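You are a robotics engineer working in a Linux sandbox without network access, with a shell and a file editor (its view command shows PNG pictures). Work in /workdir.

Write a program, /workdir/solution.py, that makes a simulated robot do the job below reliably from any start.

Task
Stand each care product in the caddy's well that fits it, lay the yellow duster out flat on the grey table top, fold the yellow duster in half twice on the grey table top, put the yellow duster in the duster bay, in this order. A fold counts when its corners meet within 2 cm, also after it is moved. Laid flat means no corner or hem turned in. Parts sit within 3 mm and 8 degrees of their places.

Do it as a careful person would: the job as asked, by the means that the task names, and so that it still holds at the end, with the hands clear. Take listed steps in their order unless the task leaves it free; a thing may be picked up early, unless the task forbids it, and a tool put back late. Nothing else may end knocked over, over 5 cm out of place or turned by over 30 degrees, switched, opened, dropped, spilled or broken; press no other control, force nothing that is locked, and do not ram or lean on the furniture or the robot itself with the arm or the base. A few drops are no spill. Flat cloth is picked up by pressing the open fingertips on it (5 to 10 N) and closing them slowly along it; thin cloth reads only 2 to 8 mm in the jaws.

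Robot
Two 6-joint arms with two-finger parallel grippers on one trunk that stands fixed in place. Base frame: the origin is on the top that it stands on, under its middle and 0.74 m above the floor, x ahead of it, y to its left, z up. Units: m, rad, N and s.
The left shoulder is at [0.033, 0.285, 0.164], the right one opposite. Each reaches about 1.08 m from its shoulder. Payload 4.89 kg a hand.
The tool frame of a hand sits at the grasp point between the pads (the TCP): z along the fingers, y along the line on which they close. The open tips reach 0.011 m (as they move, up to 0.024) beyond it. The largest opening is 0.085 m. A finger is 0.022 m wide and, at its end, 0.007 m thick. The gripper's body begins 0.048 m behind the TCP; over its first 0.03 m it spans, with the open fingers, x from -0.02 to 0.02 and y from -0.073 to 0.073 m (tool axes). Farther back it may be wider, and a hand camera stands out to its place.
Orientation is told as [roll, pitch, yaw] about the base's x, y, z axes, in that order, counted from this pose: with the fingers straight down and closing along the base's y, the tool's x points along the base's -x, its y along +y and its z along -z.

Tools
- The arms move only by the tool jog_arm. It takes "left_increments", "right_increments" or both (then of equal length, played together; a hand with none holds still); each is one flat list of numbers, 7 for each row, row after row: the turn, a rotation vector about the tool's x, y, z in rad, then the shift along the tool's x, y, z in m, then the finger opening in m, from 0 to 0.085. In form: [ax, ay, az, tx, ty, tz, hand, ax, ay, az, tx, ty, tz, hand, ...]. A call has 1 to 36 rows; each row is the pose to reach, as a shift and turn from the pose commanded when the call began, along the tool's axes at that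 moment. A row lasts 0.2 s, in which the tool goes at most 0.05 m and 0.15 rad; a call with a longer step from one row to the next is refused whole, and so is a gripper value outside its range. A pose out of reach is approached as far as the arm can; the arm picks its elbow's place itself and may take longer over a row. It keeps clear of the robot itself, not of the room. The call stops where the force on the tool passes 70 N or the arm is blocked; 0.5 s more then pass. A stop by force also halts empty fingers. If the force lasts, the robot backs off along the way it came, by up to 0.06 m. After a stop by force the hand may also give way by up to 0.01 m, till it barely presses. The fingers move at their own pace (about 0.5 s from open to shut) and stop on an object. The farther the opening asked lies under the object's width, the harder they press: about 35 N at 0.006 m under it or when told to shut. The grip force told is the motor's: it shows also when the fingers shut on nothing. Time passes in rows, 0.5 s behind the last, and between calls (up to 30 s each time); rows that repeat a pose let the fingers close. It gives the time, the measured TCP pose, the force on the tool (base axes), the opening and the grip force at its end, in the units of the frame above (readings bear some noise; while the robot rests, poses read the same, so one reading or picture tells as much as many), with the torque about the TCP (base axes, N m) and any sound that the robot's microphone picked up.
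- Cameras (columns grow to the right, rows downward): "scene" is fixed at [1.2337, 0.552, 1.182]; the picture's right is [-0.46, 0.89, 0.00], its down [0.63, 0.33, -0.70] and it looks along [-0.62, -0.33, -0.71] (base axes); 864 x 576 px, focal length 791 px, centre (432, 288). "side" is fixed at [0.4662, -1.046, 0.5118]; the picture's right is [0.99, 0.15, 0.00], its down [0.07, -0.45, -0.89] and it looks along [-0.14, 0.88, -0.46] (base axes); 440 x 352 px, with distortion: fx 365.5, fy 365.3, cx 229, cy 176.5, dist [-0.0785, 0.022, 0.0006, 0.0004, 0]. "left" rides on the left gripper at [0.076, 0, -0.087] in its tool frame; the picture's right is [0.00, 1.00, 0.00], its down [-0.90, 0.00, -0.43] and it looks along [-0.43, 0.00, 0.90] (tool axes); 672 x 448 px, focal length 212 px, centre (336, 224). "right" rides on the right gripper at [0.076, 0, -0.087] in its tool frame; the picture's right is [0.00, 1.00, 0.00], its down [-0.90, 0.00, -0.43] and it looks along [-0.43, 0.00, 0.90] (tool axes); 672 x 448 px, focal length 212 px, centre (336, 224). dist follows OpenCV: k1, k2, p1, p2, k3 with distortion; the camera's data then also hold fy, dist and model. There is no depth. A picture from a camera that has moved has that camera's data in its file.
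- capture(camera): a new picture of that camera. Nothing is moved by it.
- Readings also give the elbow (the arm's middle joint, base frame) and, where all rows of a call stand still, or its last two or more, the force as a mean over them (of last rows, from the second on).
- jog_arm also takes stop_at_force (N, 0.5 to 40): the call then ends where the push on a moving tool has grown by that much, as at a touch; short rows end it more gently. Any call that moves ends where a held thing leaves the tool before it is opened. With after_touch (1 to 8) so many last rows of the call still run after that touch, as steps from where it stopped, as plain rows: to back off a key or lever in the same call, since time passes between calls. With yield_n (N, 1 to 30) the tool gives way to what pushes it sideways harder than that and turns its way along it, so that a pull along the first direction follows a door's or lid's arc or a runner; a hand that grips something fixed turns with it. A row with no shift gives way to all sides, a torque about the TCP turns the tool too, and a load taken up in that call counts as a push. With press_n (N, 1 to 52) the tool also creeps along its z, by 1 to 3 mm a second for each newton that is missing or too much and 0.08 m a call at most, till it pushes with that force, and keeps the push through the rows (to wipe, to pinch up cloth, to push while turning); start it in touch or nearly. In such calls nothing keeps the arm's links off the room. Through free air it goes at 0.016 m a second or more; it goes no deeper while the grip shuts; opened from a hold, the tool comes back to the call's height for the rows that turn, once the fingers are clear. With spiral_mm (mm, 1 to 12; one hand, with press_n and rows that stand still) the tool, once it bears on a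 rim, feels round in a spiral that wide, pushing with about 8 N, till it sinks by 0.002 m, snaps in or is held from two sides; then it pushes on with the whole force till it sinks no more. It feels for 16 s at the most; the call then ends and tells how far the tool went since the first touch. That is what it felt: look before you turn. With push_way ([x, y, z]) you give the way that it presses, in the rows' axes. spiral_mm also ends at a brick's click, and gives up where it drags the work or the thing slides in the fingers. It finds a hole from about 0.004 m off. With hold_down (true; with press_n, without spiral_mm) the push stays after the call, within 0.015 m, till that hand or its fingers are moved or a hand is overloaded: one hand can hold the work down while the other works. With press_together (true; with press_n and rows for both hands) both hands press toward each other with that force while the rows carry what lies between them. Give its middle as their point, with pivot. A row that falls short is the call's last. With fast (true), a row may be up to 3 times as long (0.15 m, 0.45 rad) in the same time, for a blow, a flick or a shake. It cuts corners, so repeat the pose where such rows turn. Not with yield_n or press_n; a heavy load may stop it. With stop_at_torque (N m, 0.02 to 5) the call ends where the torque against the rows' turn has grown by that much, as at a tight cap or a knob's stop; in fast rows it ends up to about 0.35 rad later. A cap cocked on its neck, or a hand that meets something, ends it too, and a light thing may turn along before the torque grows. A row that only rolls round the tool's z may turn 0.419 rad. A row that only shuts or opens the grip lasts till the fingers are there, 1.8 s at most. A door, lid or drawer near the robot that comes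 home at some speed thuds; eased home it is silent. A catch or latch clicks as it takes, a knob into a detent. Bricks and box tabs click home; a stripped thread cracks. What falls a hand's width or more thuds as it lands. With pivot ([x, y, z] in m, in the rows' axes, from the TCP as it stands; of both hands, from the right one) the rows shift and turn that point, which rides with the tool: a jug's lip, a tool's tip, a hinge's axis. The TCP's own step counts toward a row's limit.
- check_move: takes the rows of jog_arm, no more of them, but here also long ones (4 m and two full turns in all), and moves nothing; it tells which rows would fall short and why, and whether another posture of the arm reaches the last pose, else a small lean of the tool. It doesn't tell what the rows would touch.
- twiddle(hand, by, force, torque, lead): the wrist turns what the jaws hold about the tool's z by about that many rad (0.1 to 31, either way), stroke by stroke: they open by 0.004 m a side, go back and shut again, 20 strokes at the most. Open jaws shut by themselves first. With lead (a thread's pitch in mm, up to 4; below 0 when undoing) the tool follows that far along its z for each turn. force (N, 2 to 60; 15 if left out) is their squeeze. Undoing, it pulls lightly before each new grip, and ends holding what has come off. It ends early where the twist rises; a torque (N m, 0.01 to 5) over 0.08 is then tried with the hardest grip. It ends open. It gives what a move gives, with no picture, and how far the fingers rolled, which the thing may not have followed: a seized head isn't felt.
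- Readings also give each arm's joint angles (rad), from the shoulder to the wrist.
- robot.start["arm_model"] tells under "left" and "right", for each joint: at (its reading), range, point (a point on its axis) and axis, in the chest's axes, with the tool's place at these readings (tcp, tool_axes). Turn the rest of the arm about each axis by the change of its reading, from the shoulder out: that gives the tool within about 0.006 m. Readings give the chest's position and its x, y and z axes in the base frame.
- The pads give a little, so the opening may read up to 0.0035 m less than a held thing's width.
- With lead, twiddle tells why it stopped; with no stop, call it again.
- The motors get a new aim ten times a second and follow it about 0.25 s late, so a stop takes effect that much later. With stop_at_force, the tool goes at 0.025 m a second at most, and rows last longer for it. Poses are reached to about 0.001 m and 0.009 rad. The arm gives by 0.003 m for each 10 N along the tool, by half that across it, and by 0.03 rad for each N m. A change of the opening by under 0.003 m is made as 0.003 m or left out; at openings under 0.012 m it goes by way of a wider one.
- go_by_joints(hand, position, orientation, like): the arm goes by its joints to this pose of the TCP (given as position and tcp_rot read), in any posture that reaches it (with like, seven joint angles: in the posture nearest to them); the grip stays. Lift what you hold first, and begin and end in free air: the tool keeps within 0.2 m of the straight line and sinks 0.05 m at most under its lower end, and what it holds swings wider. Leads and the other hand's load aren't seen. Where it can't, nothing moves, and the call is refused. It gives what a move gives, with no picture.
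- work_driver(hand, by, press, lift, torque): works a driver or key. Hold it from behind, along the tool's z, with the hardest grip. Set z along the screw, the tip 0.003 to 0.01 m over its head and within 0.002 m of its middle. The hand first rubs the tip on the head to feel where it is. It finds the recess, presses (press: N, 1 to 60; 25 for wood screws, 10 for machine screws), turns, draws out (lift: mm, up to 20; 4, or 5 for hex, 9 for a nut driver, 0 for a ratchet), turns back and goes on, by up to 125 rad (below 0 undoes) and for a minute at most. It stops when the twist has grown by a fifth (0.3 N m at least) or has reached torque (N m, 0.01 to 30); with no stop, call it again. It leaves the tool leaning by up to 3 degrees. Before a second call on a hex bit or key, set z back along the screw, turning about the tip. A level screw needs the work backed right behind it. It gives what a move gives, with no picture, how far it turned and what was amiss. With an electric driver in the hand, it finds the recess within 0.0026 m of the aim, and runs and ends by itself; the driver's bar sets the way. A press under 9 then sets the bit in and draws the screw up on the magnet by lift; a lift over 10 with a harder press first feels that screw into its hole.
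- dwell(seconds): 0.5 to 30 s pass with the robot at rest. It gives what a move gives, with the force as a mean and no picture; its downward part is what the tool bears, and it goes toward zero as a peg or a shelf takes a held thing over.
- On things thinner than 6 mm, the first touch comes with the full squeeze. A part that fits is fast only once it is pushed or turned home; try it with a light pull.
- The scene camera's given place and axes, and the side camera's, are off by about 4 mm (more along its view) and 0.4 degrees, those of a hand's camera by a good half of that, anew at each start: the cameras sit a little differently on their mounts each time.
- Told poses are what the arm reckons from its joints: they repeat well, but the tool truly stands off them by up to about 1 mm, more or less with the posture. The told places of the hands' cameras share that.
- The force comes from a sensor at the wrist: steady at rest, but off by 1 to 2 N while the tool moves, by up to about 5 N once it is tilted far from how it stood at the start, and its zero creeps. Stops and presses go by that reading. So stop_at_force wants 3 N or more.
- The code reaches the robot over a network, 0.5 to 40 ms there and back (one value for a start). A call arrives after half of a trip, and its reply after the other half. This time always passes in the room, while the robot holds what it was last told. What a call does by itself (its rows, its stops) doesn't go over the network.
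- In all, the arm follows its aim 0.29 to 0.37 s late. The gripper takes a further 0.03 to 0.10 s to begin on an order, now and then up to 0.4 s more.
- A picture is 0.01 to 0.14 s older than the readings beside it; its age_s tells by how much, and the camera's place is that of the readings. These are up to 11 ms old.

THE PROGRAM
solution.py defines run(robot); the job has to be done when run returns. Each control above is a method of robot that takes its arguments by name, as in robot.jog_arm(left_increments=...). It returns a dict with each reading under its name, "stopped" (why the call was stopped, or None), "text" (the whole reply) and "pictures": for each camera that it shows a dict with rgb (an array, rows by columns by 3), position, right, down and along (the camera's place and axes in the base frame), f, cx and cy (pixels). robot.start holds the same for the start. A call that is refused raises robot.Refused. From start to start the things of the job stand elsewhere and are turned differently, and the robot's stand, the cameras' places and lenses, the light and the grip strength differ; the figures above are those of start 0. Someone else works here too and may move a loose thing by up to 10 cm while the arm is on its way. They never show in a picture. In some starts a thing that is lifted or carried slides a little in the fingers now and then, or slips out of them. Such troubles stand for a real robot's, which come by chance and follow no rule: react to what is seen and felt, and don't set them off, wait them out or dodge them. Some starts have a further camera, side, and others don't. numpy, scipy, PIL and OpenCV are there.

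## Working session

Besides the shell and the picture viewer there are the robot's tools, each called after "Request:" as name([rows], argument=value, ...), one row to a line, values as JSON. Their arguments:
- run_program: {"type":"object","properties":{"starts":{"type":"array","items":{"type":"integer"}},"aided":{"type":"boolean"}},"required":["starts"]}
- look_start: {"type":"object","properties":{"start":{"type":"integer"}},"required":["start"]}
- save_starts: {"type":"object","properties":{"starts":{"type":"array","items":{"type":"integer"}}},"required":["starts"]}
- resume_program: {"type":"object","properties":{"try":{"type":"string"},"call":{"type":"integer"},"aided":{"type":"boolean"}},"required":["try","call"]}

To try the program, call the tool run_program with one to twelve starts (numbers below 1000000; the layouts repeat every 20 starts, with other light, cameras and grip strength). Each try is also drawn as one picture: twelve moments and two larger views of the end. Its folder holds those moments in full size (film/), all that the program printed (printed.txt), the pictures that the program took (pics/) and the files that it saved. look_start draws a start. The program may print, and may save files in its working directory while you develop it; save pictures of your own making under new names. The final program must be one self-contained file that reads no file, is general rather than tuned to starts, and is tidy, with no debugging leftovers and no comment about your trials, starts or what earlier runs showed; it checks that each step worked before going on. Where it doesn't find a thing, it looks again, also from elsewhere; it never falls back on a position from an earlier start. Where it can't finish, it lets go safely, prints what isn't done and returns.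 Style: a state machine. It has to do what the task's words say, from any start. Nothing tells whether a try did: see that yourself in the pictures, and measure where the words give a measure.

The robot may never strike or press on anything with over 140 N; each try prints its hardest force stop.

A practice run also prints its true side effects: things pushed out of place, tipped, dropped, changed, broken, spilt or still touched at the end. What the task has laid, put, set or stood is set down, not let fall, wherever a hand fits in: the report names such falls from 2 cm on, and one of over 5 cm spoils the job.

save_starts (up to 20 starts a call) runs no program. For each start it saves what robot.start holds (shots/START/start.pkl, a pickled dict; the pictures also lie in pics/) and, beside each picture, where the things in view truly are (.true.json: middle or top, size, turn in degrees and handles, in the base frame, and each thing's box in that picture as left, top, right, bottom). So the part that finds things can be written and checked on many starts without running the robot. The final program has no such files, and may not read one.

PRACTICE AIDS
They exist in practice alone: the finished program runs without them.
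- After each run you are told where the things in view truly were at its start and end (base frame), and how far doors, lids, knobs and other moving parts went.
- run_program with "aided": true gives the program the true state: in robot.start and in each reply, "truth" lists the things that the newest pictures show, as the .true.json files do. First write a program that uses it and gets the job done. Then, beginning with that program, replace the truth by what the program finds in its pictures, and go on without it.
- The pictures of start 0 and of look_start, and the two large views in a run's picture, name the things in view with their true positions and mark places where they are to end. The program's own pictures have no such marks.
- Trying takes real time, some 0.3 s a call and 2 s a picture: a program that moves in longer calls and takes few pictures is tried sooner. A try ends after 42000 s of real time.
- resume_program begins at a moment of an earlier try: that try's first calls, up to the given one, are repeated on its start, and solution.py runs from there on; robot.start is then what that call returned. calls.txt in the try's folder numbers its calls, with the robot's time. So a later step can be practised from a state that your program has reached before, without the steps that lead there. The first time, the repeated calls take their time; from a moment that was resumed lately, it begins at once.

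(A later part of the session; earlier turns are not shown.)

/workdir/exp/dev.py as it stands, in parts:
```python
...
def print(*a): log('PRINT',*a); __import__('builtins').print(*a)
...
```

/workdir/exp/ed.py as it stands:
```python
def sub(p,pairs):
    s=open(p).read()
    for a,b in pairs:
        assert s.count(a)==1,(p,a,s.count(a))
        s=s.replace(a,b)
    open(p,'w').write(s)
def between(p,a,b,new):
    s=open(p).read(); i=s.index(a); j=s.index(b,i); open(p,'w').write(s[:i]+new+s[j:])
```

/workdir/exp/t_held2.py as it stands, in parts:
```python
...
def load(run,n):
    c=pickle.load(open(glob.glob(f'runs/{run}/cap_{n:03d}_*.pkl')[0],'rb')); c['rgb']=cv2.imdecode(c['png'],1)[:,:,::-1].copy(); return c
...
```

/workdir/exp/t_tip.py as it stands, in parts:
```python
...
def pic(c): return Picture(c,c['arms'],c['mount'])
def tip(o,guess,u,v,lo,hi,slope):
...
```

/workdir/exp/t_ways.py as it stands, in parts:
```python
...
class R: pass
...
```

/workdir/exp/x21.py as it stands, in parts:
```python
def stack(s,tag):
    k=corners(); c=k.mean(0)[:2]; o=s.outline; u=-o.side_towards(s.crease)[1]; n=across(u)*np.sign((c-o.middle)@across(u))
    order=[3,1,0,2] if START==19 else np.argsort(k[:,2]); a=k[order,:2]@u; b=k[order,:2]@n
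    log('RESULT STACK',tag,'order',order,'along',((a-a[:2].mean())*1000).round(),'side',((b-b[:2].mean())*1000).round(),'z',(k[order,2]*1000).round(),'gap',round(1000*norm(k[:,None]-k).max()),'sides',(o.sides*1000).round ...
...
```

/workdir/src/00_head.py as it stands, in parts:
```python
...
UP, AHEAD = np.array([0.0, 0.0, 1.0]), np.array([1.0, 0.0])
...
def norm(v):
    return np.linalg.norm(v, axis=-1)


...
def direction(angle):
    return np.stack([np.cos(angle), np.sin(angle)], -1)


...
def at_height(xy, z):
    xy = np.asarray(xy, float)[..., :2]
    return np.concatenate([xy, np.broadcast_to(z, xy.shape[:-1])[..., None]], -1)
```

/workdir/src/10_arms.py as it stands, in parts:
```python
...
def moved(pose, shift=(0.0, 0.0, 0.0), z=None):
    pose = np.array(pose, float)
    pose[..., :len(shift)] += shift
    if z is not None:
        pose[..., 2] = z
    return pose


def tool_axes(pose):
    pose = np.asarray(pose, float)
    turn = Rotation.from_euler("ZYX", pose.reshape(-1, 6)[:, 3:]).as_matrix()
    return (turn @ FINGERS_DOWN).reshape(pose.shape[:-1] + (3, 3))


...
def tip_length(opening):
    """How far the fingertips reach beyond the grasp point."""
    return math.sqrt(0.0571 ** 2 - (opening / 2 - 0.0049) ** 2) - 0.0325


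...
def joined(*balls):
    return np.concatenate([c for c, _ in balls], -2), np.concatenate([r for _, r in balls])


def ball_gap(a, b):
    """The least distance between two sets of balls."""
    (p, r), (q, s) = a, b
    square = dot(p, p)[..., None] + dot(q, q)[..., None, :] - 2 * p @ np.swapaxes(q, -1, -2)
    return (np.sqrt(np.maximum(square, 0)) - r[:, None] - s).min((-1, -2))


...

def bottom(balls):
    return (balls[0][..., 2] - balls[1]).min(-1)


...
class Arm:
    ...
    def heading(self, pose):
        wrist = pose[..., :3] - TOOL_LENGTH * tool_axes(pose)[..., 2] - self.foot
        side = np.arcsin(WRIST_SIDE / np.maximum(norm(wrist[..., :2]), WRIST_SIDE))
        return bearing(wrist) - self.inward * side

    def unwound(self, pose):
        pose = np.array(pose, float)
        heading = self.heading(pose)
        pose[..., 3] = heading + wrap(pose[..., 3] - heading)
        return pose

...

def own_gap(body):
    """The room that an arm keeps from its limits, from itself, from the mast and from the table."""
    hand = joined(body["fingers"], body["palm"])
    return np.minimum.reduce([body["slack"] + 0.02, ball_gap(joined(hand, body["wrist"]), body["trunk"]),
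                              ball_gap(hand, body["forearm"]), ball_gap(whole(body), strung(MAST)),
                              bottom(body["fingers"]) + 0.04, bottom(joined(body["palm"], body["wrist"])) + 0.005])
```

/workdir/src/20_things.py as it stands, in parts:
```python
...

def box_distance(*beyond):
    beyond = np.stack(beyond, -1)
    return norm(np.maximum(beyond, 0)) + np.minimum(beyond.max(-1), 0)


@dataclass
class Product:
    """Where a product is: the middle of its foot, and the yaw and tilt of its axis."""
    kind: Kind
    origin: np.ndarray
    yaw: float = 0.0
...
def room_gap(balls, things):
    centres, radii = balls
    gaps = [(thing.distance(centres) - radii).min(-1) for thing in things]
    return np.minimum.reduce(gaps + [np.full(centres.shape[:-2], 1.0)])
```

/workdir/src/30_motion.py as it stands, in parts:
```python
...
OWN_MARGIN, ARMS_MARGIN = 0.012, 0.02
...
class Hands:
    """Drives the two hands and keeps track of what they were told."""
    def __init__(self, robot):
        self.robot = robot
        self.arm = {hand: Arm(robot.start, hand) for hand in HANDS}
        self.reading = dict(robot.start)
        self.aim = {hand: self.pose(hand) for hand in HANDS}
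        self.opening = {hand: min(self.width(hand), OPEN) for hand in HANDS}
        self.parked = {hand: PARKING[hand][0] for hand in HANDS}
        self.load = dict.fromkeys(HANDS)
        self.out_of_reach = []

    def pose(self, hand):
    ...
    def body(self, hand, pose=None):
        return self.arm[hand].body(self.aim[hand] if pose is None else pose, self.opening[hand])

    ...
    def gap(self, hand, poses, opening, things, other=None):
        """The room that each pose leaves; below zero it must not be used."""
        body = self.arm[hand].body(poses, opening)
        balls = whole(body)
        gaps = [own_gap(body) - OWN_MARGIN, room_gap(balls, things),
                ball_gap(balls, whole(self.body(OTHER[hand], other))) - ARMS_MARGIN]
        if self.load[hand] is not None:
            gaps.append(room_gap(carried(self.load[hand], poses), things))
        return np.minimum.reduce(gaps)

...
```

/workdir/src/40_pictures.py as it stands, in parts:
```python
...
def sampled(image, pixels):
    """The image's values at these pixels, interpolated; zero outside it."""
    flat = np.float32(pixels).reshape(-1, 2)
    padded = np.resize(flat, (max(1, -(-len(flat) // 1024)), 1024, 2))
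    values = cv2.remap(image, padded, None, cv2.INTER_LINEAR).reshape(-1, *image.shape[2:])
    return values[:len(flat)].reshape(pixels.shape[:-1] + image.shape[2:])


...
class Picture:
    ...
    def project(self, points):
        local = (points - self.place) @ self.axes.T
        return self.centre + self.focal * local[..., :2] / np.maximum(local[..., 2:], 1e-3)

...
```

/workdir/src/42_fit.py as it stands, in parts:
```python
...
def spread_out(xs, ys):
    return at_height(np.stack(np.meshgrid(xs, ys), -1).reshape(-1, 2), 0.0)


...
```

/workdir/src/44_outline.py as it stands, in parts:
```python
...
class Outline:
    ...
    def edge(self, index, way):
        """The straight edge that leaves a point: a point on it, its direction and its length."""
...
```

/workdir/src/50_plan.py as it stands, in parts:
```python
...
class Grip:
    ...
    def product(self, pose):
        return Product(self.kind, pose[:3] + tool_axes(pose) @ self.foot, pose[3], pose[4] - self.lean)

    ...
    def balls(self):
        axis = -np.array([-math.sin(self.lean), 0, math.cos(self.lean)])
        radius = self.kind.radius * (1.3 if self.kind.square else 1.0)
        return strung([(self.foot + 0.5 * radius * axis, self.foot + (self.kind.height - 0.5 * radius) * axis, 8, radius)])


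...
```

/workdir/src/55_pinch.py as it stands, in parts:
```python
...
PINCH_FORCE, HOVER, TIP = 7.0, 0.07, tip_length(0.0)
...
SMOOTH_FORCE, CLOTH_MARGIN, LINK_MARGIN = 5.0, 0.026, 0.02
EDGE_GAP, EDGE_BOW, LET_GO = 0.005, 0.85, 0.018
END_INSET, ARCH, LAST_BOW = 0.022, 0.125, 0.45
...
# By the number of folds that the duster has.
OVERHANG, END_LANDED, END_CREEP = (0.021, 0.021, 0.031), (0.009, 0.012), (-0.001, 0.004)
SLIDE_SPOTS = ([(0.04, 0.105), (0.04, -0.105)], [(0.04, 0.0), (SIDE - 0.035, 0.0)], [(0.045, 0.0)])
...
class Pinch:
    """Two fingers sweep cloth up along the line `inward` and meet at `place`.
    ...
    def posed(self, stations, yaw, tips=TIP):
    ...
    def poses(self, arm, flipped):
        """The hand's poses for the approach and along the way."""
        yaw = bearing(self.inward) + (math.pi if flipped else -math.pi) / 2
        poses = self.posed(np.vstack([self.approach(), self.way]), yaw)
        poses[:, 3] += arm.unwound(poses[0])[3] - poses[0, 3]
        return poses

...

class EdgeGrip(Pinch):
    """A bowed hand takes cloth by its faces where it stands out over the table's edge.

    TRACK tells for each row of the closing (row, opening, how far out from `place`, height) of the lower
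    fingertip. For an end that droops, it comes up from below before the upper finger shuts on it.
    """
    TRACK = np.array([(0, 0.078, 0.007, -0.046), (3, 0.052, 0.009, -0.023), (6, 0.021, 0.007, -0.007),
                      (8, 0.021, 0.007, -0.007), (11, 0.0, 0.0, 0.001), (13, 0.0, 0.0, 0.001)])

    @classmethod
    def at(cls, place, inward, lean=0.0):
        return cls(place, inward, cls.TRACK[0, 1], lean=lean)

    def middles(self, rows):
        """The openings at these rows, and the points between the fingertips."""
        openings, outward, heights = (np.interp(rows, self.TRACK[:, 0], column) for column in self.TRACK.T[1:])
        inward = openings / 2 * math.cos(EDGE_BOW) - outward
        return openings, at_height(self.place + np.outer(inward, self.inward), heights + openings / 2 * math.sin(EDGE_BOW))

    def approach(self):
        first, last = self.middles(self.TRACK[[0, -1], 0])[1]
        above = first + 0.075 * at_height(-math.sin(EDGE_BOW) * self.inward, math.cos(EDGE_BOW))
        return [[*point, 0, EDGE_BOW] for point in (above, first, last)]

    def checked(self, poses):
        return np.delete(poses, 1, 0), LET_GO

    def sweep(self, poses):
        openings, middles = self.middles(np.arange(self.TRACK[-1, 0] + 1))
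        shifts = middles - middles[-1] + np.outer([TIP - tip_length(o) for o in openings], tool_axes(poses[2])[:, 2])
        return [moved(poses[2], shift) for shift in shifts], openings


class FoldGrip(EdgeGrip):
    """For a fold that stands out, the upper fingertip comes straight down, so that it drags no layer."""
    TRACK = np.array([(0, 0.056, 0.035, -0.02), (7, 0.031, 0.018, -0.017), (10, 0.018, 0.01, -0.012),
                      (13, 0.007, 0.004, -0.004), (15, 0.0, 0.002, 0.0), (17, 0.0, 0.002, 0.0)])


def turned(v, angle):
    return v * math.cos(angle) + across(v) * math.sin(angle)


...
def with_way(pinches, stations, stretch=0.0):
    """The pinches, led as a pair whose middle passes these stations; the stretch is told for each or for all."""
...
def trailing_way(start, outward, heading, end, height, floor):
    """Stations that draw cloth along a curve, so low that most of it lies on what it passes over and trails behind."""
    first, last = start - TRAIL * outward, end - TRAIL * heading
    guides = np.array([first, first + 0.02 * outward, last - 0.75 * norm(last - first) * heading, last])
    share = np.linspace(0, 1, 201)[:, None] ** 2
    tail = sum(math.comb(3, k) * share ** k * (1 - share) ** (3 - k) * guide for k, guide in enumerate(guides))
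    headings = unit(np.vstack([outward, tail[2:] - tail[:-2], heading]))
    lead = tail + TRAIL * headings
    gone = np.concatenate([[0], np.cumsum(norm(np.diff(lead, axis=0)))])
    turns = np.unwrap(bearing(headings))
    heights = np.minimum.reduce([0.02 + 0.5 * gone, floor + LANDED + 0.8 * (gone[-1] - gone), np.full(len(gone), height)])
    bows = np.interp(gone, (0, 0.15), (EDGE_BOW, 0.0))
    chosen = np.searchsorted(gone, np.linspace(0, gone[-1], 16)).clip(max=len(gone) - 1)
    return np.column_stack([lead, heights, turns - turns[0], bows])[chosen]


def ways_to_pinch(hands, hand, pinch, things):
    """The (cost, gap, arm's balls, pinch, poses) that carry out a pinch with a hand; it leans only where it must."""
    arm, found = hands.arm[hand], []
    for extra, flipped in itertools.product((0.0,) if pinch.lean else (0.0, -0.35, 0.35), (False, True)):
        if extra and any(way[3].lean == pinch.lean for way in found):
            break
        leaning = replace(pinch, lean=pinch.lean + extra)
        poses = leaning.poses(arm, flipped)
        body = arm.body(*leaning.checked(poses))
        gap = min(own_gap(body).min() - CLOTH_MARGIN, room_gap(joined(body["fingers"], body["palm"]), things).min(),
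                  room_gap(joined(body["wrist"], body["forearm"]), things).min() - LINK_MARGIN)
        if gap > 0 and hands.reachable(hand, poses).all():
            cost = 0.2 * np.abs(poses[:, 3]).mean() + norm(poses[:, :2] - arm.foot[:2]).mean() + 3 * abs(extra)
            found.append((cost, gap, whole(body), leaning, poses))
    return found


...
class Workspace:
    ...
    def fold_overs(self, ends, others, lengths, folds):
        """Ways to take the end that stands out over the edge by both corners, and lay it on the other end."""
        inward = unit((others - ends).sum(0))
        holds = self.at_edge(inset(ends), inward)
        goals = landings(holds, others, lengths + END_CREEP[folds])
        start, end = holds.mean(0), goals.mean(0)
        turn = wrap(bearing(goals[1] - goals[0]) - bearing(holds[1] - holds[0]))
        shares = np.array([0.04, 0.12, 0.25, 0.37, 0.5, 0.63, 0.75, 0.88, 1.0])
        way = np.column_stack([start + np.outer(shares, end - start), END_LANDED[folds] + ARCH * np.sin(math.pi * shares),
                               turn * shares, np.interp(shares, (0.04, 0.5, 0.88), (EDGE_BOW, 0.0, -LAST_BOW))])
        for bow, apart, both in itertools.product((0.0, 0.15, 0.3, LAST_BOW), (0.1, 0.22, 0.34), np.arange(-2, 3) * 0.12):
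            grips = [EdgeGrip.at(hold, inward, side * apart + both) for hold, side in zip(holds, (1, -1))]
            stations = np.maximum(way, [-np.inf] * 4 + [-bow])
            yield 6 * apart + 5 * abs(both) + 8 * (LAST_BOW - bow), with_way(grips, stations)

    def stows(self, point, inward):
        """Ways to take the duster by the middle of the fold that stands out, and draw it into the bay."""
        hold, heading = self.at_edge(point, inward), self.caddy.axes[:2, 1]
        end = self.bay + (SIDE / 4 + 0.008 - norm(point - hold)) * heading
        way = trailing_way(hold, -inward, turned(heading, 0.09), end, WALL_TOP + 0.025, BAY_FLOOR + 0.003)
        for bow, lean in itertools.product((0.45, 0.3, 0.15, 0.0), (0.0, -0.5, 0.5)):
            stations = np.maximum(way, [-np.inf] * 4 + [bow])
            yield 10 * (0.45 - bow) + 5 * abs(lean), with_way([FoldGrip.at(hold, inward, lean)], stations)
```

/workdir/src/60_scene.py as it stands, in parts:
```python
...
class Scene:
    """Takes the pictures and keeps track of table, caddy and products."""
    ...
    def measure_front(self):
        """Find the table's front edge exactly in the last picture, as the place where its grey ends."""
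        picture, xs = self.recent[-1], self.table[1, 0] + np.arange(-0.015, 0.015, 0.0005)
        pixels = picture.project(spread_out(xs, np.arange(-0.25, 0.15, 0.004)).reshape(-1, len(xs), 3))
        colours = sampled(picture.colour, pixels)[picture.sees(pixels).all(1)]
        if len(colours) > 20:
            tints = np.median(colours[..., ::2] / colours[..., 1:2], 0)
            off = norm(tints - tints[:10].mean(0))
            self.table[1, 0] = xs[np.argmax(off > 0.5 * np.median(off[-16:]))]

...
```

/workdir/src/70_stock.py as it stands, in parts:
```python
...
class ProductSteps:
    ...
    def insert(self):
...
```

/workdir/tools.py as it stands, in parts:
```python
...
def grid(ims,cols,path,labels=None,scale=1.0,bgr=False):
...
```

View /workdir/v/g.png

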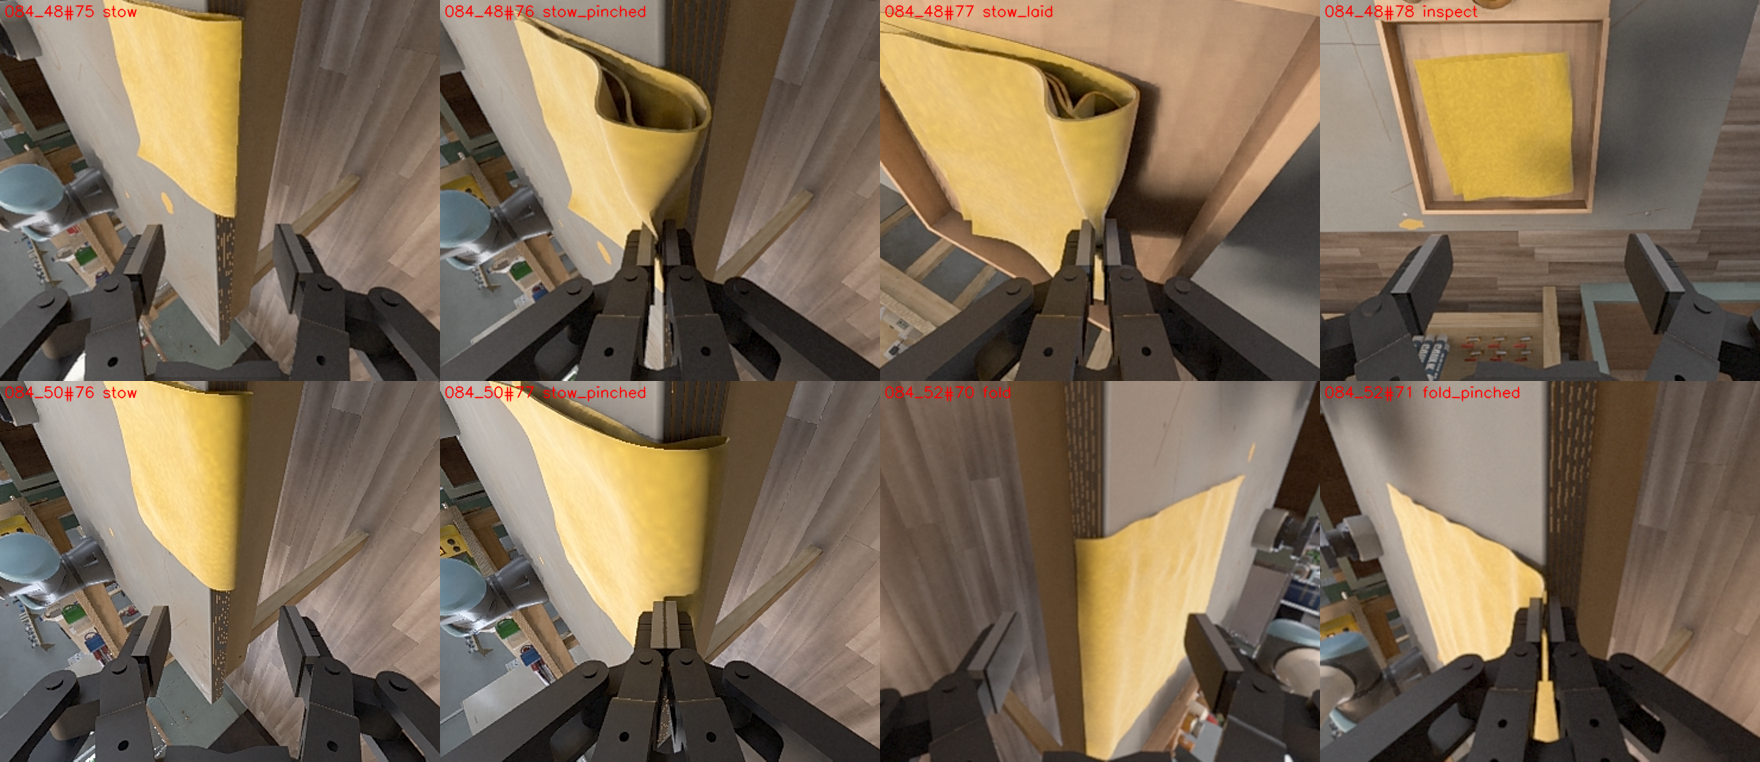

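```bash
cd /workdir; grep -h "measure_front" runs/08*/log.txt | awk '{print $NF}' | sort | uniq -c | tr '\n' ' '; cat > exp/t_flat.py <<'E'
exec(open('exp/t_ways.py').read().split("for k in map")[0])
r=R(); r.start=pickle.load(open(f'/workdir/shots/0/start.pkl','rb')); H=Hands(r)
def tgap(b,F=.6): c,rad=b; return (box_distance(c[...,0]-F,c[...,2])-rad).min()
for y in (0.02,0.08):
  for bow in (0.85,1.1,1.25,1.4):
    out=[]
    for lean in (-.35,-.6,-.8,-1.0):
      best=None
      for fl in (0,1):
        p=Pinch(np.array([.607+.011*abs(math.sin(lean)),y]),-AHEAD,lean=lean); arm=H.arm['left']
        q=p.posed(np.array([[*p.place,0,0,bow]]),math.pi+(math.pi if fl else -math.pi)/2)[0]; q=arm.unwound(q)
        b=arm.body(q,.05); hd=arm.heading(q); side=np.cross(UP,at_height(direction(hd),0.)); sing=math.degrees(math.acos(abs(tool_axes(q)[:,2]@side)))
        hand=joined(b['fingers'],b['palm'])
        g=(b['slack'],ball_gap(hand,b['forearm']),tgap(b['palm']),tgap(joined(b['wrist'],b['forearm'])))
        s='f%d sl%d fa%d pa%d wr%d sg%d'%(fl,*[1000*x for x in g],sing)
        if best is None or min(g)>best[0]: best=(min(g),s)
      out.append('%.2f: %s'%(lean,best[1]))
    print(y,bow,' | '.join(out))
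E
python3 exp/t_flat.py
```

```text
      1 0.551       1 0.5535       3 0.599       3 0.5995       7 0.6005       4 0.601       1 0.6015       2 0.6025       4 0.603       1 0.604       1 0.606 0.02 0.85 -0.35: f0 sl88 fa93 pa79 wr217 sg60 | -0.60: f0 sl131 fa97 pa64 wr189 sg49 | -0.80: f0 sl122 fa100 pa44 wr157 sg39 | -1.00: f0 sl90 fa103 pa22 wr117 sg30
0.02 1.1 -0.35: f1 sl37 fa93 pa77 wr213 sg58 | -0.60: f0 sl82 fa98 pa64 wr189 sg48 | -0.80: f0 sl106 fa101 pa44 wr157 sg39 | -1.00: f0 sl74 fa103 pa22 wr117 sg29
0.02 1.25 -0.35: f1 sl9 fa93 pa76 wr175 sg58 | -0.60: f0 sl55 fa98 pa63 wr189 sg47 | -0.80: f0 sl97 fa101 pa43 wr156 sg38 | -1.00: f0 sl68 fa103 pa21 wr116 sg29
0.02 1.4 -0.35: f1 sl-14 fa94 pa75 wr106 sg58 | -0.60: f1 sl31 fa98 pa47 wr166 sg47 | -0.80: f0 sl74 fa101 pa42 wr155 sg38 | -1.00: f0 sl65 fa103 pa19 wr115 sg29
0.08 0.85 -0.35: f0 sl107 fa91 pa79 wr217 sg63 | -0.60: f0 sl146 fa96 pa64 wr189 sg52 | -0.80: f0 sl139 fa99 pa44 wr157 sg43 | -1.00: f0 sl108 fa102 pa22 wr117 sg33
0.08 1.1 -0.35: f1 sl56 fa92 pa77 wr217 sg62 | -0.60: f0 sl96 fa96 pa64 wr189 sg51 | -0.80: f0 sl123 fa99 pa44 wr157 sg43 | -1.00: f0 sl91 fa102 pa22 wr117 sg34
0.08 1.25 -0.35: f0 sl28 fa92 pa78 wr192 sg62 | -0.60: f0 sl70 fa96 pa63 wr189 sg51 | -0.80: f0 sl109 fa99 pa43 wr156 sg43 | -1.00: f0 sl85 fa102 pa21 wr116 sg34
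0.08 1.4 -0.35: f1 sl4 fa92 pa75 wr147 sg61 | -0.60: f0 sl47 fa96 pa62 wr172 sg51 | -0.80: f0 sl87 fa99 pa42 wr155 sg43 | -1.00: f0 sl82 fa102 pa19 wr115 sg34
```

```bash
cd /workdir; cat > exp/t_front.py <<'E'
exec(open('exp/t_tip.py').read().split("def tip(")[0])
class H: pass
ims=[]
for run in sorted(glob.glob('runs/08[34]_*')):
    fs=sorted(glob.glob(run+'/cap_*.pkl')); k=int(run.split('start')[1]); F=0.55 if k%20==11 else 0.6; out=[]
    for i,f in enumerate(fs):
        if 'slide' in f:
            for g in (fs[i-1],f) if not out else (f,):
                c=pickle.load(open(g,'rb')); c['rgb']=cv2.imdecode(c['png'],1)[:,:,::-1].copy()
                s=Scene(H()); s.table=np.array([[0,0],[F-.0021,0]]); s.recent.append(pic(c)); s.measure_front(); out.append(round((s.table[1,0]-F)*1000,1))
                if len(out)<=2 and k in (52,40,24,48):
                    P=s.recent[-1]; pts=spread_out(np.arange(F-.03,F+.03,.00025),np.arange(-.25,.15,.001)).reshape(400,-1,3); im=sampled(c['rgb'],P.project(pts)); im[::8,120]=(255,0,0); ims.append(im)
    if out: print(run,out[:4])
tools.grid(ims,8,'v/g.png')
E
PYTHONPATH=$PYTHONPATH:/workdir python3 exp/t_front.py
```

```text
runs/083_start22 [np.float64(0.9), np.float64(-0.6), np.float64(5.9), np.float64(1.9)]
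runs/083_start23 [np.float64(0.4), np.float64(-1.1), np.float64(-0.1), np.float64(1.4)]
runs/083_start24 [np.float64(-0.6), np.float64(-0.1), np.float64(-1.1), np.float64(0.9)]
runs/083_start27 [np.float64(0.9), np.float64(-0.6), np.float64(-0.6), np.float64(1.4)]
runs/083_start28 [np.float64(0.4), np.float64(0.9), np.float64(5.4), np.float64(3.9)]
runs/083_start29 [np.float64(-0.1), np.float64(-0.1), np.float64(3.4), np.float64(1.9)]
runs/083_start30 [np.float64(2.4), np.float64(1.4), np.float64(4.4), np.float64(4.4)]
runs/083_start31 [np.float64(1.4), np.float64(0.4), np.float64(5.9), np.float64(0.9)]
runs/083_start33 [np.float64(2.9), np.float64(2.4), np.float64(0.9), np.float64(3.9)]
runs/083_start36 [np.float64(0.4), np.float64(0.9), np.float64(0.4), np.float64(1.9)]
runs/083_start38 [np.float64(1.4), np.float64(0.4), np.float64(0.9), np.float64(2.9)]
runs/084_start40 [np.float64(2.9), np.float64(-1.1), np.float64(-0.6), np.float64(-0.6)]
runs/084_start41 [np.float64(1.4), np.float64(1.4), np.float64(0.4), np.float64(1.4)]
runs/084_start42 [np.float64(-1.1), np.float64(-0.6), np.float64(-1.1), np.float64(0.4)]
runs/084_start46 [np.float64(0.4), np.float64(0.4), np.float64(0.9), np.float64(0.9)]
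runs/084_start48 [np.float64(-0.6), np.float64(-0.1), np.float64(1.4), np.float64(2.9)]
runs/084_start49 [np.float64(2.9), np.float64(1.9), np.float64(1.9), np.float64(4.4)]
runs/084_start50 [np.float64(3.4), np.float64(3.4), np.float64(3.9), np.float64(5.4)]
runs/084_start51 [np.float64(3.4), np.float64(1.9), np.float64(1.9), np.float64(3.4)]
runs/084_start52 [np.float64(2.9), np.float64(2.4), np.float64(2.9), np.float64(-0.1)]
```

View /workdir/v/g.png

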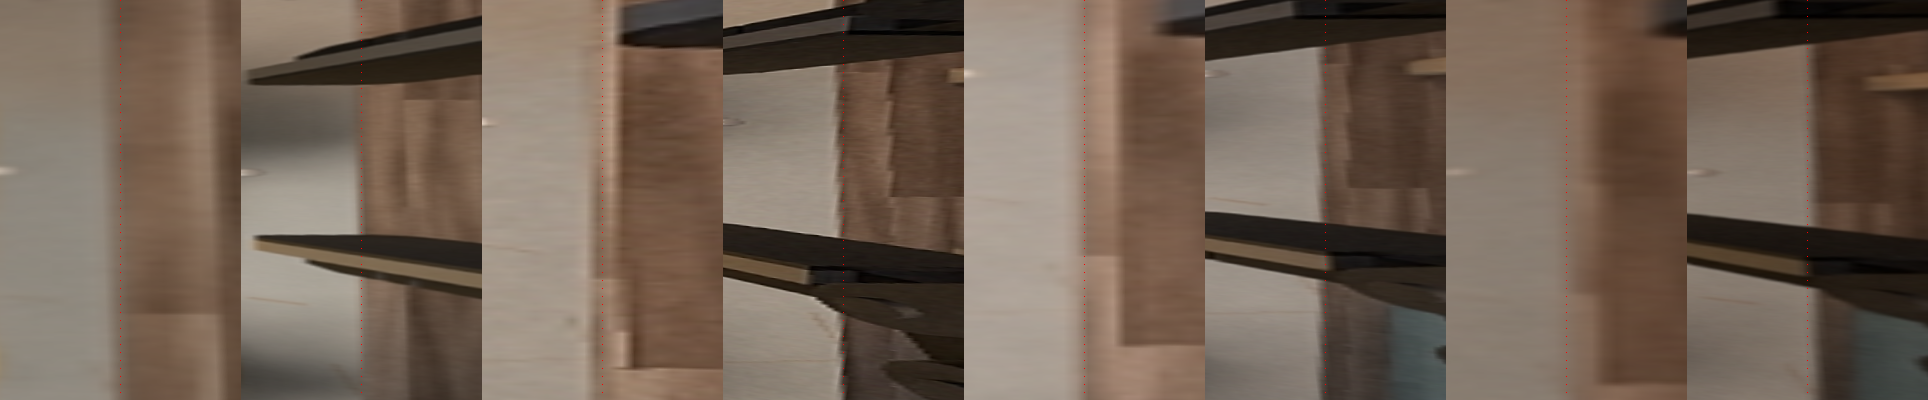

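```bash
cd /workdir; grep -n "own_gap\|bottom(" src/*.py | cut -c1-170; rm -rf old/src_084; cp -r src old/src_084; python3 - <<'E'
import sys; sys.path.insert(0,'exp')
from ed import *
sub('src/10_arms.py',[
('''def bottom(balls):
    return (balls[0][..., 2] - balls[1]).min(-1)
''','''def box_distance(*beyond):
    beyond = np.stack(beyond, -1)
    return norm(np.maximum(beyond, 0)) + np.minimum(beyond.max(-1), 0)


def bottom(balls, front=np.inf):
    """How far balls stay over a table that ends at this x."""
    centres, radii = balls
    return (box_distance(centres[..., 0] - front, centres[..., 2]) - radii).min(-1)
'''),
("def own_gap(body):","def own_gap(body, front):"),
('''                              bottom(body["fingers"]) + 0.04, bottom(joined(body["palm"], body["wrist"])) + 0.005])''',
'''                              bottom(body["fingers"], front) + 0.04,
                              bottom(joined(body["palm"], body["wrist"]), front) + 0.005])'''),
])
sub('src/20_things.py',[('''def box_distance(*beyond):
    beyond = np.stack(beyond, -1)
    return norm(np.maximum(beyond, 0)) + np.minimum(beyond.max(-1), 0)


''','')])
sub('src/30_motion.py',[("own_gap(body) - OWN_MARGIN","own_gap(body, self.table_front) - OWN_MARGIN"),("        self.out_of_reach = []\n","        self.out_of_reach, self.table_front = [], np.inf\n")])
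sub('src/55_pinch.py',[("own_gap(body).min() - CLOTH_MARGIN, room_gap(joined(body[\"fingers\"], body[\"palm\"]), things).min(),","own_gap(body, hands.table_front).min() - CLOTH_MARGIN,\n                  room_gap(joined(body[\"fingers\"], body[\"palm\"]), things).min(),"),
("EDGE_GAP, EDGE_BOW, LET_GO = 0.005, 0.85, 0.018","EDGE_GAP, LET_GO = 0.005, 0.018"),
("(0.021, 0.021, 0.031), (0.009, 0.012), (-0.001, 0.004)","(0.021, 0.021, 0.03), (0.009, 0.012), (-0.001, 0.001)"),
("bows = np.interp(gone, (0, 0.15), (EDGE_BOW, 0.0))","bows = np.interp(gone, (0, 0.15), (FoldGrip.BOW, 0.0))"),
("(EDGE_BOW, 0.0, -LAST_BOW)","(EdgeGrip.BOW, 0.0, -LAST_BOW)"),
('''        for bow, lean in itertools.product((0.45, 0.3, 0.15, 0.0), (0.0, -0.5, 0.5)):
            stations = np.maximum(way, [-np.inf] * 4 + [bow])
            yield 10 * (0.45 - bow) + 5 * abs(lean), with_way([FoldGrip.at(hold, inward, lean)], stations)
''','''        for bow, lean, side in itertools.product((0.45, 0.3, 0.15, 0.0), (0.65, 0.5, 0.8, 0.35), (-1, 1)):
            stations = np.maximum(way, [-np.inf] * 4 + [bow])
            yield 10 * (0.45 - bow) + 5 * abs(lean - 0.6), with_way([FoldGrip.at(hold, inward, side * lean)], stations)
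'''),
])
between('src/55_pinch.py','class EdgeGrip','def turned(v','''class EdgeGrip(Pinch):
    """A bowed hand takes cloth by its faces where it stands out over the table's edge.

    TRACK tells the lower fingertip's way as (row, opening, how far out from `place`, height). It goes in
    under the end, which may droop, and lifts it before the upper finger shuts on it.
    """
    BOW = 0.85
    TRACK = np.array([(0, 0.062, 0.02, -0.033), (3, 0.062, 0.0, -0.033), (11, 0.032, 0.0, -0.014),
                      (14, 0.021, 0.003, -0.007), (19, 0.0, 0.0, 0.001), (22, 0.0, 0.0, 0.001)])

    @classmethod
    def at(cls, place, inward, lean):
        return cls(place, inward, cls.TRACK[0, 1], lean=lean)

    def middles(self, rows):
        """The openings at these rows, and the points between the fingertips."""
        openings, outward, heights = (np.interp(rows, self.TRACK[:, 0], column) for column in self.TRACK.T[1:])
        inward = openings / 2 * math.cos(self.BOW) - outward - 0.011 * abs(math.sin(self.lean)) * math.sin(self.BOW)
        heights += openings / 2 * math.sin(self.BOW)
        return openings, at_height(self.place + np.outer(inward, self.inward), heights)

    def approach(self):
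        first, last = self.middles(self.TRACK[[0, -1], 0])[1]
        return [[*point, 0, self.BOW] for point in (first + at_height(-0.02 * self.inward, 0.06), first, last)]

    def checked(self, poses):
        return np.delete(poses, 1, 0), LET_GO

    def sweep(self, poses):
        """The fingers answer sooner than the arm, so they are told a row later."""
        openings, middles = self.middles(np.arange(self.TRACK[-1, 0] + 1))
        shifts = middles - middles[-1] + np.outer([TIP - tip_length(o) for o in openings], tool_axes(poses[2])[:, 2])
        return [moved(poses[2], shift) for shift in shifts], np.r_[openings[0], openings[:-1]]


class FoldGrip(EdgeGrip):
    """A fold is taken with the hand nearly level, since slanting jaws would roll it and shift its layers."""
    BOW = 1.3
    TRACK = np.array([(0, 0.07, 0.03, -0.035), (3, 0.07, 0.0, -0.035), (12, 0.028, 0.0, -0.005),
                      (19, 0.0, 0.0, -0.002), (22, 0.0, 0.0, -0.002)])


''')
sub('src/60_scene.py',[("self.table[1, 0] = xs[np.argmax(off > 0.5 * np.median(off[-16:]))]","self.table[1, 0] = self.hands.table_front = xs[np.argmax(off > 0.35 * np.median(off[-16:]))]")])
E
grep -n "own_gap" src/50_plan.py src/70_stock.py
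```

```text
src/10_arms.py:64:def bottom(balls):
src/10_arms.py:147:def own_gap(body):
src/10_arms.py:152:                              bottom(body["fingers"]) + 0.04, bottom(joined(body["palm"], body["wrist"])) + 0.005])
src/30_motion.py:137:        gaps = [own_gap(body) - OWN_MARGIN, room_gap(balls, things),
src/55_pinch.py:181:        gap = min(own_gap(body).min() - CLOTH_MARGIN, room_gap(joined(body["fingers"], body["palm"]), things).min(),
```

```bash
cd /workdir && ls && wc -l src/* && cat build.sh && cat exp/dev.py
```

```text
__pycache__
build.sh
caps.py
close.py
corners.py
exp
lint.py
log.txt
looks.py
old
pics
raw.py
runs
seq.py
shots
show.py
solution.py
src
start0
tools.py
v
vt.py
xs.py
xs2.py
zc.py
zf.py
zg.py
zk.py
zl.py
zp.py
zq.py
zs.py
zt.py
    68 src/00_head.py
   162 src/10_arms.py
   233 src/20_things.py
   198 src/30_motion.py
   102 src/40_pictures.py
   128 src/42_fit.py
   121 src/43_products.py
   171 src/44_outline.py
   121 src/50_plan.py
   312 src/55_pinch.py
   158 src/60_scene.py
   310 src/70_stock.py
   408 src/80_duster.py
    80 src/90_job.py
  2572 total
#!/bin/bash
cat src/[0-9]*.py "$@" > solution.py; python3 -m py_compile solution.py


# ======== development wrapper
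import pickle, os, re, traceback
LOGF=open('log.txt','a'); TRUTH={}; D=dict(n=0,state='start',tag='',t=0.0,calls=0)
START=int((re.findall(r'start(\d+)',os.getcwd()) or [0])[-1])
def fmt(x):
    if isinstance(x,(np.ndarray,float,np.floating)): return str(np.round(x,4).tolist())
    if isinstance(x,Product): return '%s@%s y%.2f t%.2f'%(x.kind.name,fmt(x.origin),x.yaw,x.tilt)
    if isinstance(x,Kind): return x.name
    if isinstance(x,(list,tuple)): return '['+', '.join(map(fmt,x))+']'
    return str(x)
def log(*a): LOGF.write('[%.1f c%d] '%(D['t'],D['calls'])+' '.join(map(fmt,a))+'\n'); LOGF.flush()
def print(*a): log('PRINT',*a); __import__('builtins').print(*a)
NAMES={'beeswax tin':'beeswax tin','paint pot':'touch-up paint pot','filler stick':'wax filler stick','scratch pen':'scratch pen','glue bottle':'glue bottle','oil bottle':'oak oil bottle','wax brush':'wax brush'}
_call=Hands.call
def call(H,name,**a):
    r=_call(H,name,**a); D['t']=H.reading['time']; D['calls']+=1
    for t in r.get('truth') or []: TRUTH[t['name']]=t
    if name=='capture':
        cam=a['camera']; p=dict(r['pictures'][cam]); D['n']+=1; tag=(D['state']+('_'+D['tag'] if D['tag'] else '')).replace(' ','_')
        arms=joined(*(whole(H.arm[h].body(H.pose(h),min(max(H.width(h),0),OPEN))) for h in HANDS))
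        p.update(cam=cam,tag=tag,truth=dict(TRUTH),poses={h:H.pose(h) for h in HANDS},widths={h:H.width(h) for h in HANDS},time=D['t'],arms=arms,mount=JOB.scene.mounts.get(cam),marks=None)
        p['png']=cv2.imencode('.png',p.pop('rgb')[:,:,::-1])[1]
        pickle.dump(p,open('cap_%03d_%s.pkl'%(D['n'],tag),'wb')); log('  cap',D['n'],cam,tag)
    elif name=='jog_arm':
        hs=[h for h in HANDS if h+'_increments' in a]; o={k:v for k,v in a.items() if 'increments' not in k}
        log('  jog',len(a[hs[0]+'_increments'])//7,o or '',r['stopped'] or '',*[x for h in hs for x in (h[0],H.pose(h),'w',float(H.width(h)),'F',np.round(H.reading[h+'_wrist_force'],1))])
    return r
Hands.call=call
def snap(cam,tag):
    D['tag']=tag; JOB.hands.call('capture',camera=cam); D['tag']=''
def traced_fn(owner,name,show):
    f=getattr(owner,name) if owner else globals()[name]
    def g(*a,**k):
        t=time.process_time(); r=f(*a,**k); s=show(r,*a)
        if s is not None: log(' ',name,'%.1fs'%(time.process_time()-t),*s)
        return r
    setattr(owner,name,g) if owner else globals().__setitem__(name,g)
def truth_of(kind):
    t=TRUTH.get(NAMES[kind.name]); return t and (t['centre'],t['foot_top_z'],t['tilt'])
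traced_fn(Scene,'note',lambda r,s,p:(p,'true',truth_of(p.kind)))
traced_fn(Scene,'forget',lambda r,s,k:None)
traced_fn(Scene,'find',lambda r,s,*a:(a[1:],'missing',s.missing))
traced_fn(Scene,'refit_caddy',lambda r,s,*a:(r,s.caddy.origin,s.caddy.yaw))
traced_fn(None,'calibrate',lambda r,*a:(r[0].origin,r[1]*1000,r[2]))
traced_fn(None,'find_table',lambda r,*a:(r,))
traced_fn(None,'fit_held',lambda r,*a:(r[0],r[1],'true',truth_of(r[1].kind)))
traced_fn(None,'plan_transfer',lambda r,*a:(a[1].kind,r and (r.cost,r.hand,r.lean,r.pick,r.place)))
traced_fn(ProductSteps,'locate',lambda r,s,p,*a:(p,'->',r))
traced_fn(Scene,'review',lambda r,s,*a:('missing',s.missing) if s.missing else None)
traced_fn(None,'best_plan',lambda r,*a:(r and [(h,p.place,p.inward,p.lean,q[2],q[-1]) for h,(p,q) in r.items()],))
traced_fn(Scene,'measure_front',lambda r,s:(float(s.table[1,0]),))
traced_fn(DusterSteps,'changed',lambda r,*a:(float(r),))
traced_fn(DusterSteps,'draw_taut',lambda r,s:(list(r.values()),) if len(r)>0 else None)
traced_fn(DusterSteps,'lies_flat',lambda r,*a:(r,))
def show_outline(o,*a):
    d=TRUTH.get('yellow duster',{})
    if not o: return (None,)
    c=np.array(d.get('own_corners',np.zeros((4,3))))
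    return ('area %.3f cut %.2f'%(o.area/SIDE**2,o.cut),'sides',(o.sides*1000).round(),'dent',round(o.dent*1000),'corners',[(k.place.round(3),round(math.degrees(k.angle))) for k in o.corners],'TRUE',d.get('lies_open'),d.get('top_z'),c,'pairs',(np.sort(norm(c[:,None]-c)[np.triu_indices(4,1)])*1000).round())
traced_fn(DusterSteps,'find',show_outline)
traced_fn(DusterSteps,'next_to_unfold',lambda r,s,*a:(r.name,[float(h[0]) for h in s.hems()[:3]]))
_fw=DusterSteps.folded_well
def true_gap(folds):
    c=corners(); d=np.sort(norm(c[:,None]-c)[np.triu_indices(4,1)]); return 0 if not folds else d[1] if folds==1 else d[-1]
def folded_well(s,o):
    r=_fw(s,o); c=corners(); gap=true_gap(s.folds)
    log('FOLDED?',s.folds,r,'gap',round(gap*1000),'sides',(o.sides*1000).round(),'dent',round(o.dent*1000),'top',TRUTH['yellow duster'].get('top_z'),(c*1000).round().astype(int).tolist())
    return gap<.045 if os.path.exists('/workdir/exp/TRUST_TRUTH') else r
DusterSteps.folded_well=folded_well
_step=Job.step
def step(job,state):
    D['state']=state.name.lower(); log('STATE',state.name)
    if job.duster.folds is not None: D['was_flat']=True
    if os.path.exists('/workdir/exp/CAP') and job.duster.folds is None and D['t']>float(open('/workdir/exp/CAP').read()):
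        log('CAPPED'); return State.FINISH
    try: return _step(job,state)
    except Exception:
        log('CRASH',traceback.format_exc()); D['crashes']=D.get('crashes',0)+1
        if D['crashes']>3: return State.FINISH
        return State.RECOVER_PRODUCT if state in job.product_steps else State.RECOVER_DUSTER
Job.step=step
def corners(): return np.array(TRUTH['yellow duster']['own_corners'])
def report(s,tag,c0=None):
    c=corners()
    log('RESULT',D['state'],s.folds,tag,'w',[round(s.hands.width(h)*1000,1) for h in s.plan or ()],((c-(0 if c0 is None else c0))*1000).round().astype(int).tolist())
_lay=DusterSteps.lay; _sweep=DusterSteps.sweep; _withdraw=DusterSteps.withdraw
traced_fn(DusterSteps,'aim_fold',lambda r,s,t:('shifts',[v*1000 for v in r.values()],'lengths',s.lengths*1000,'tips',(t*1000).round(),'true',(corners()*1000).round()))
traced_fn(None,'landings',lambda r,h,c,l:('holds',(h*1000).round(),'corners',(c*1000).round(),'->',(r*1000).round()))
def sweep(s):
    c0=corners(); _sweep(s)
    if D['state'] in ('fold','stow'):
        snap(list(s.plan)[-1],'pinched'); report(s,'pinched',c0)
def lay(s,*a):
    _lay(s,*a)
    if D['state'] in ('fold','stow'):
        snap(list(s.plan)[-1],'laid'); report(s,'laid')
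DusterSteps.lay=lay; DusterSteps.sweep=sweep
def run(robot):
    global JOB
    for t in robot.start.get('truth') or []: TRUTH[t['name']]=t
    JOB=Job(robot); JOB.run(); D['state']='end'; snap('scene','')
```

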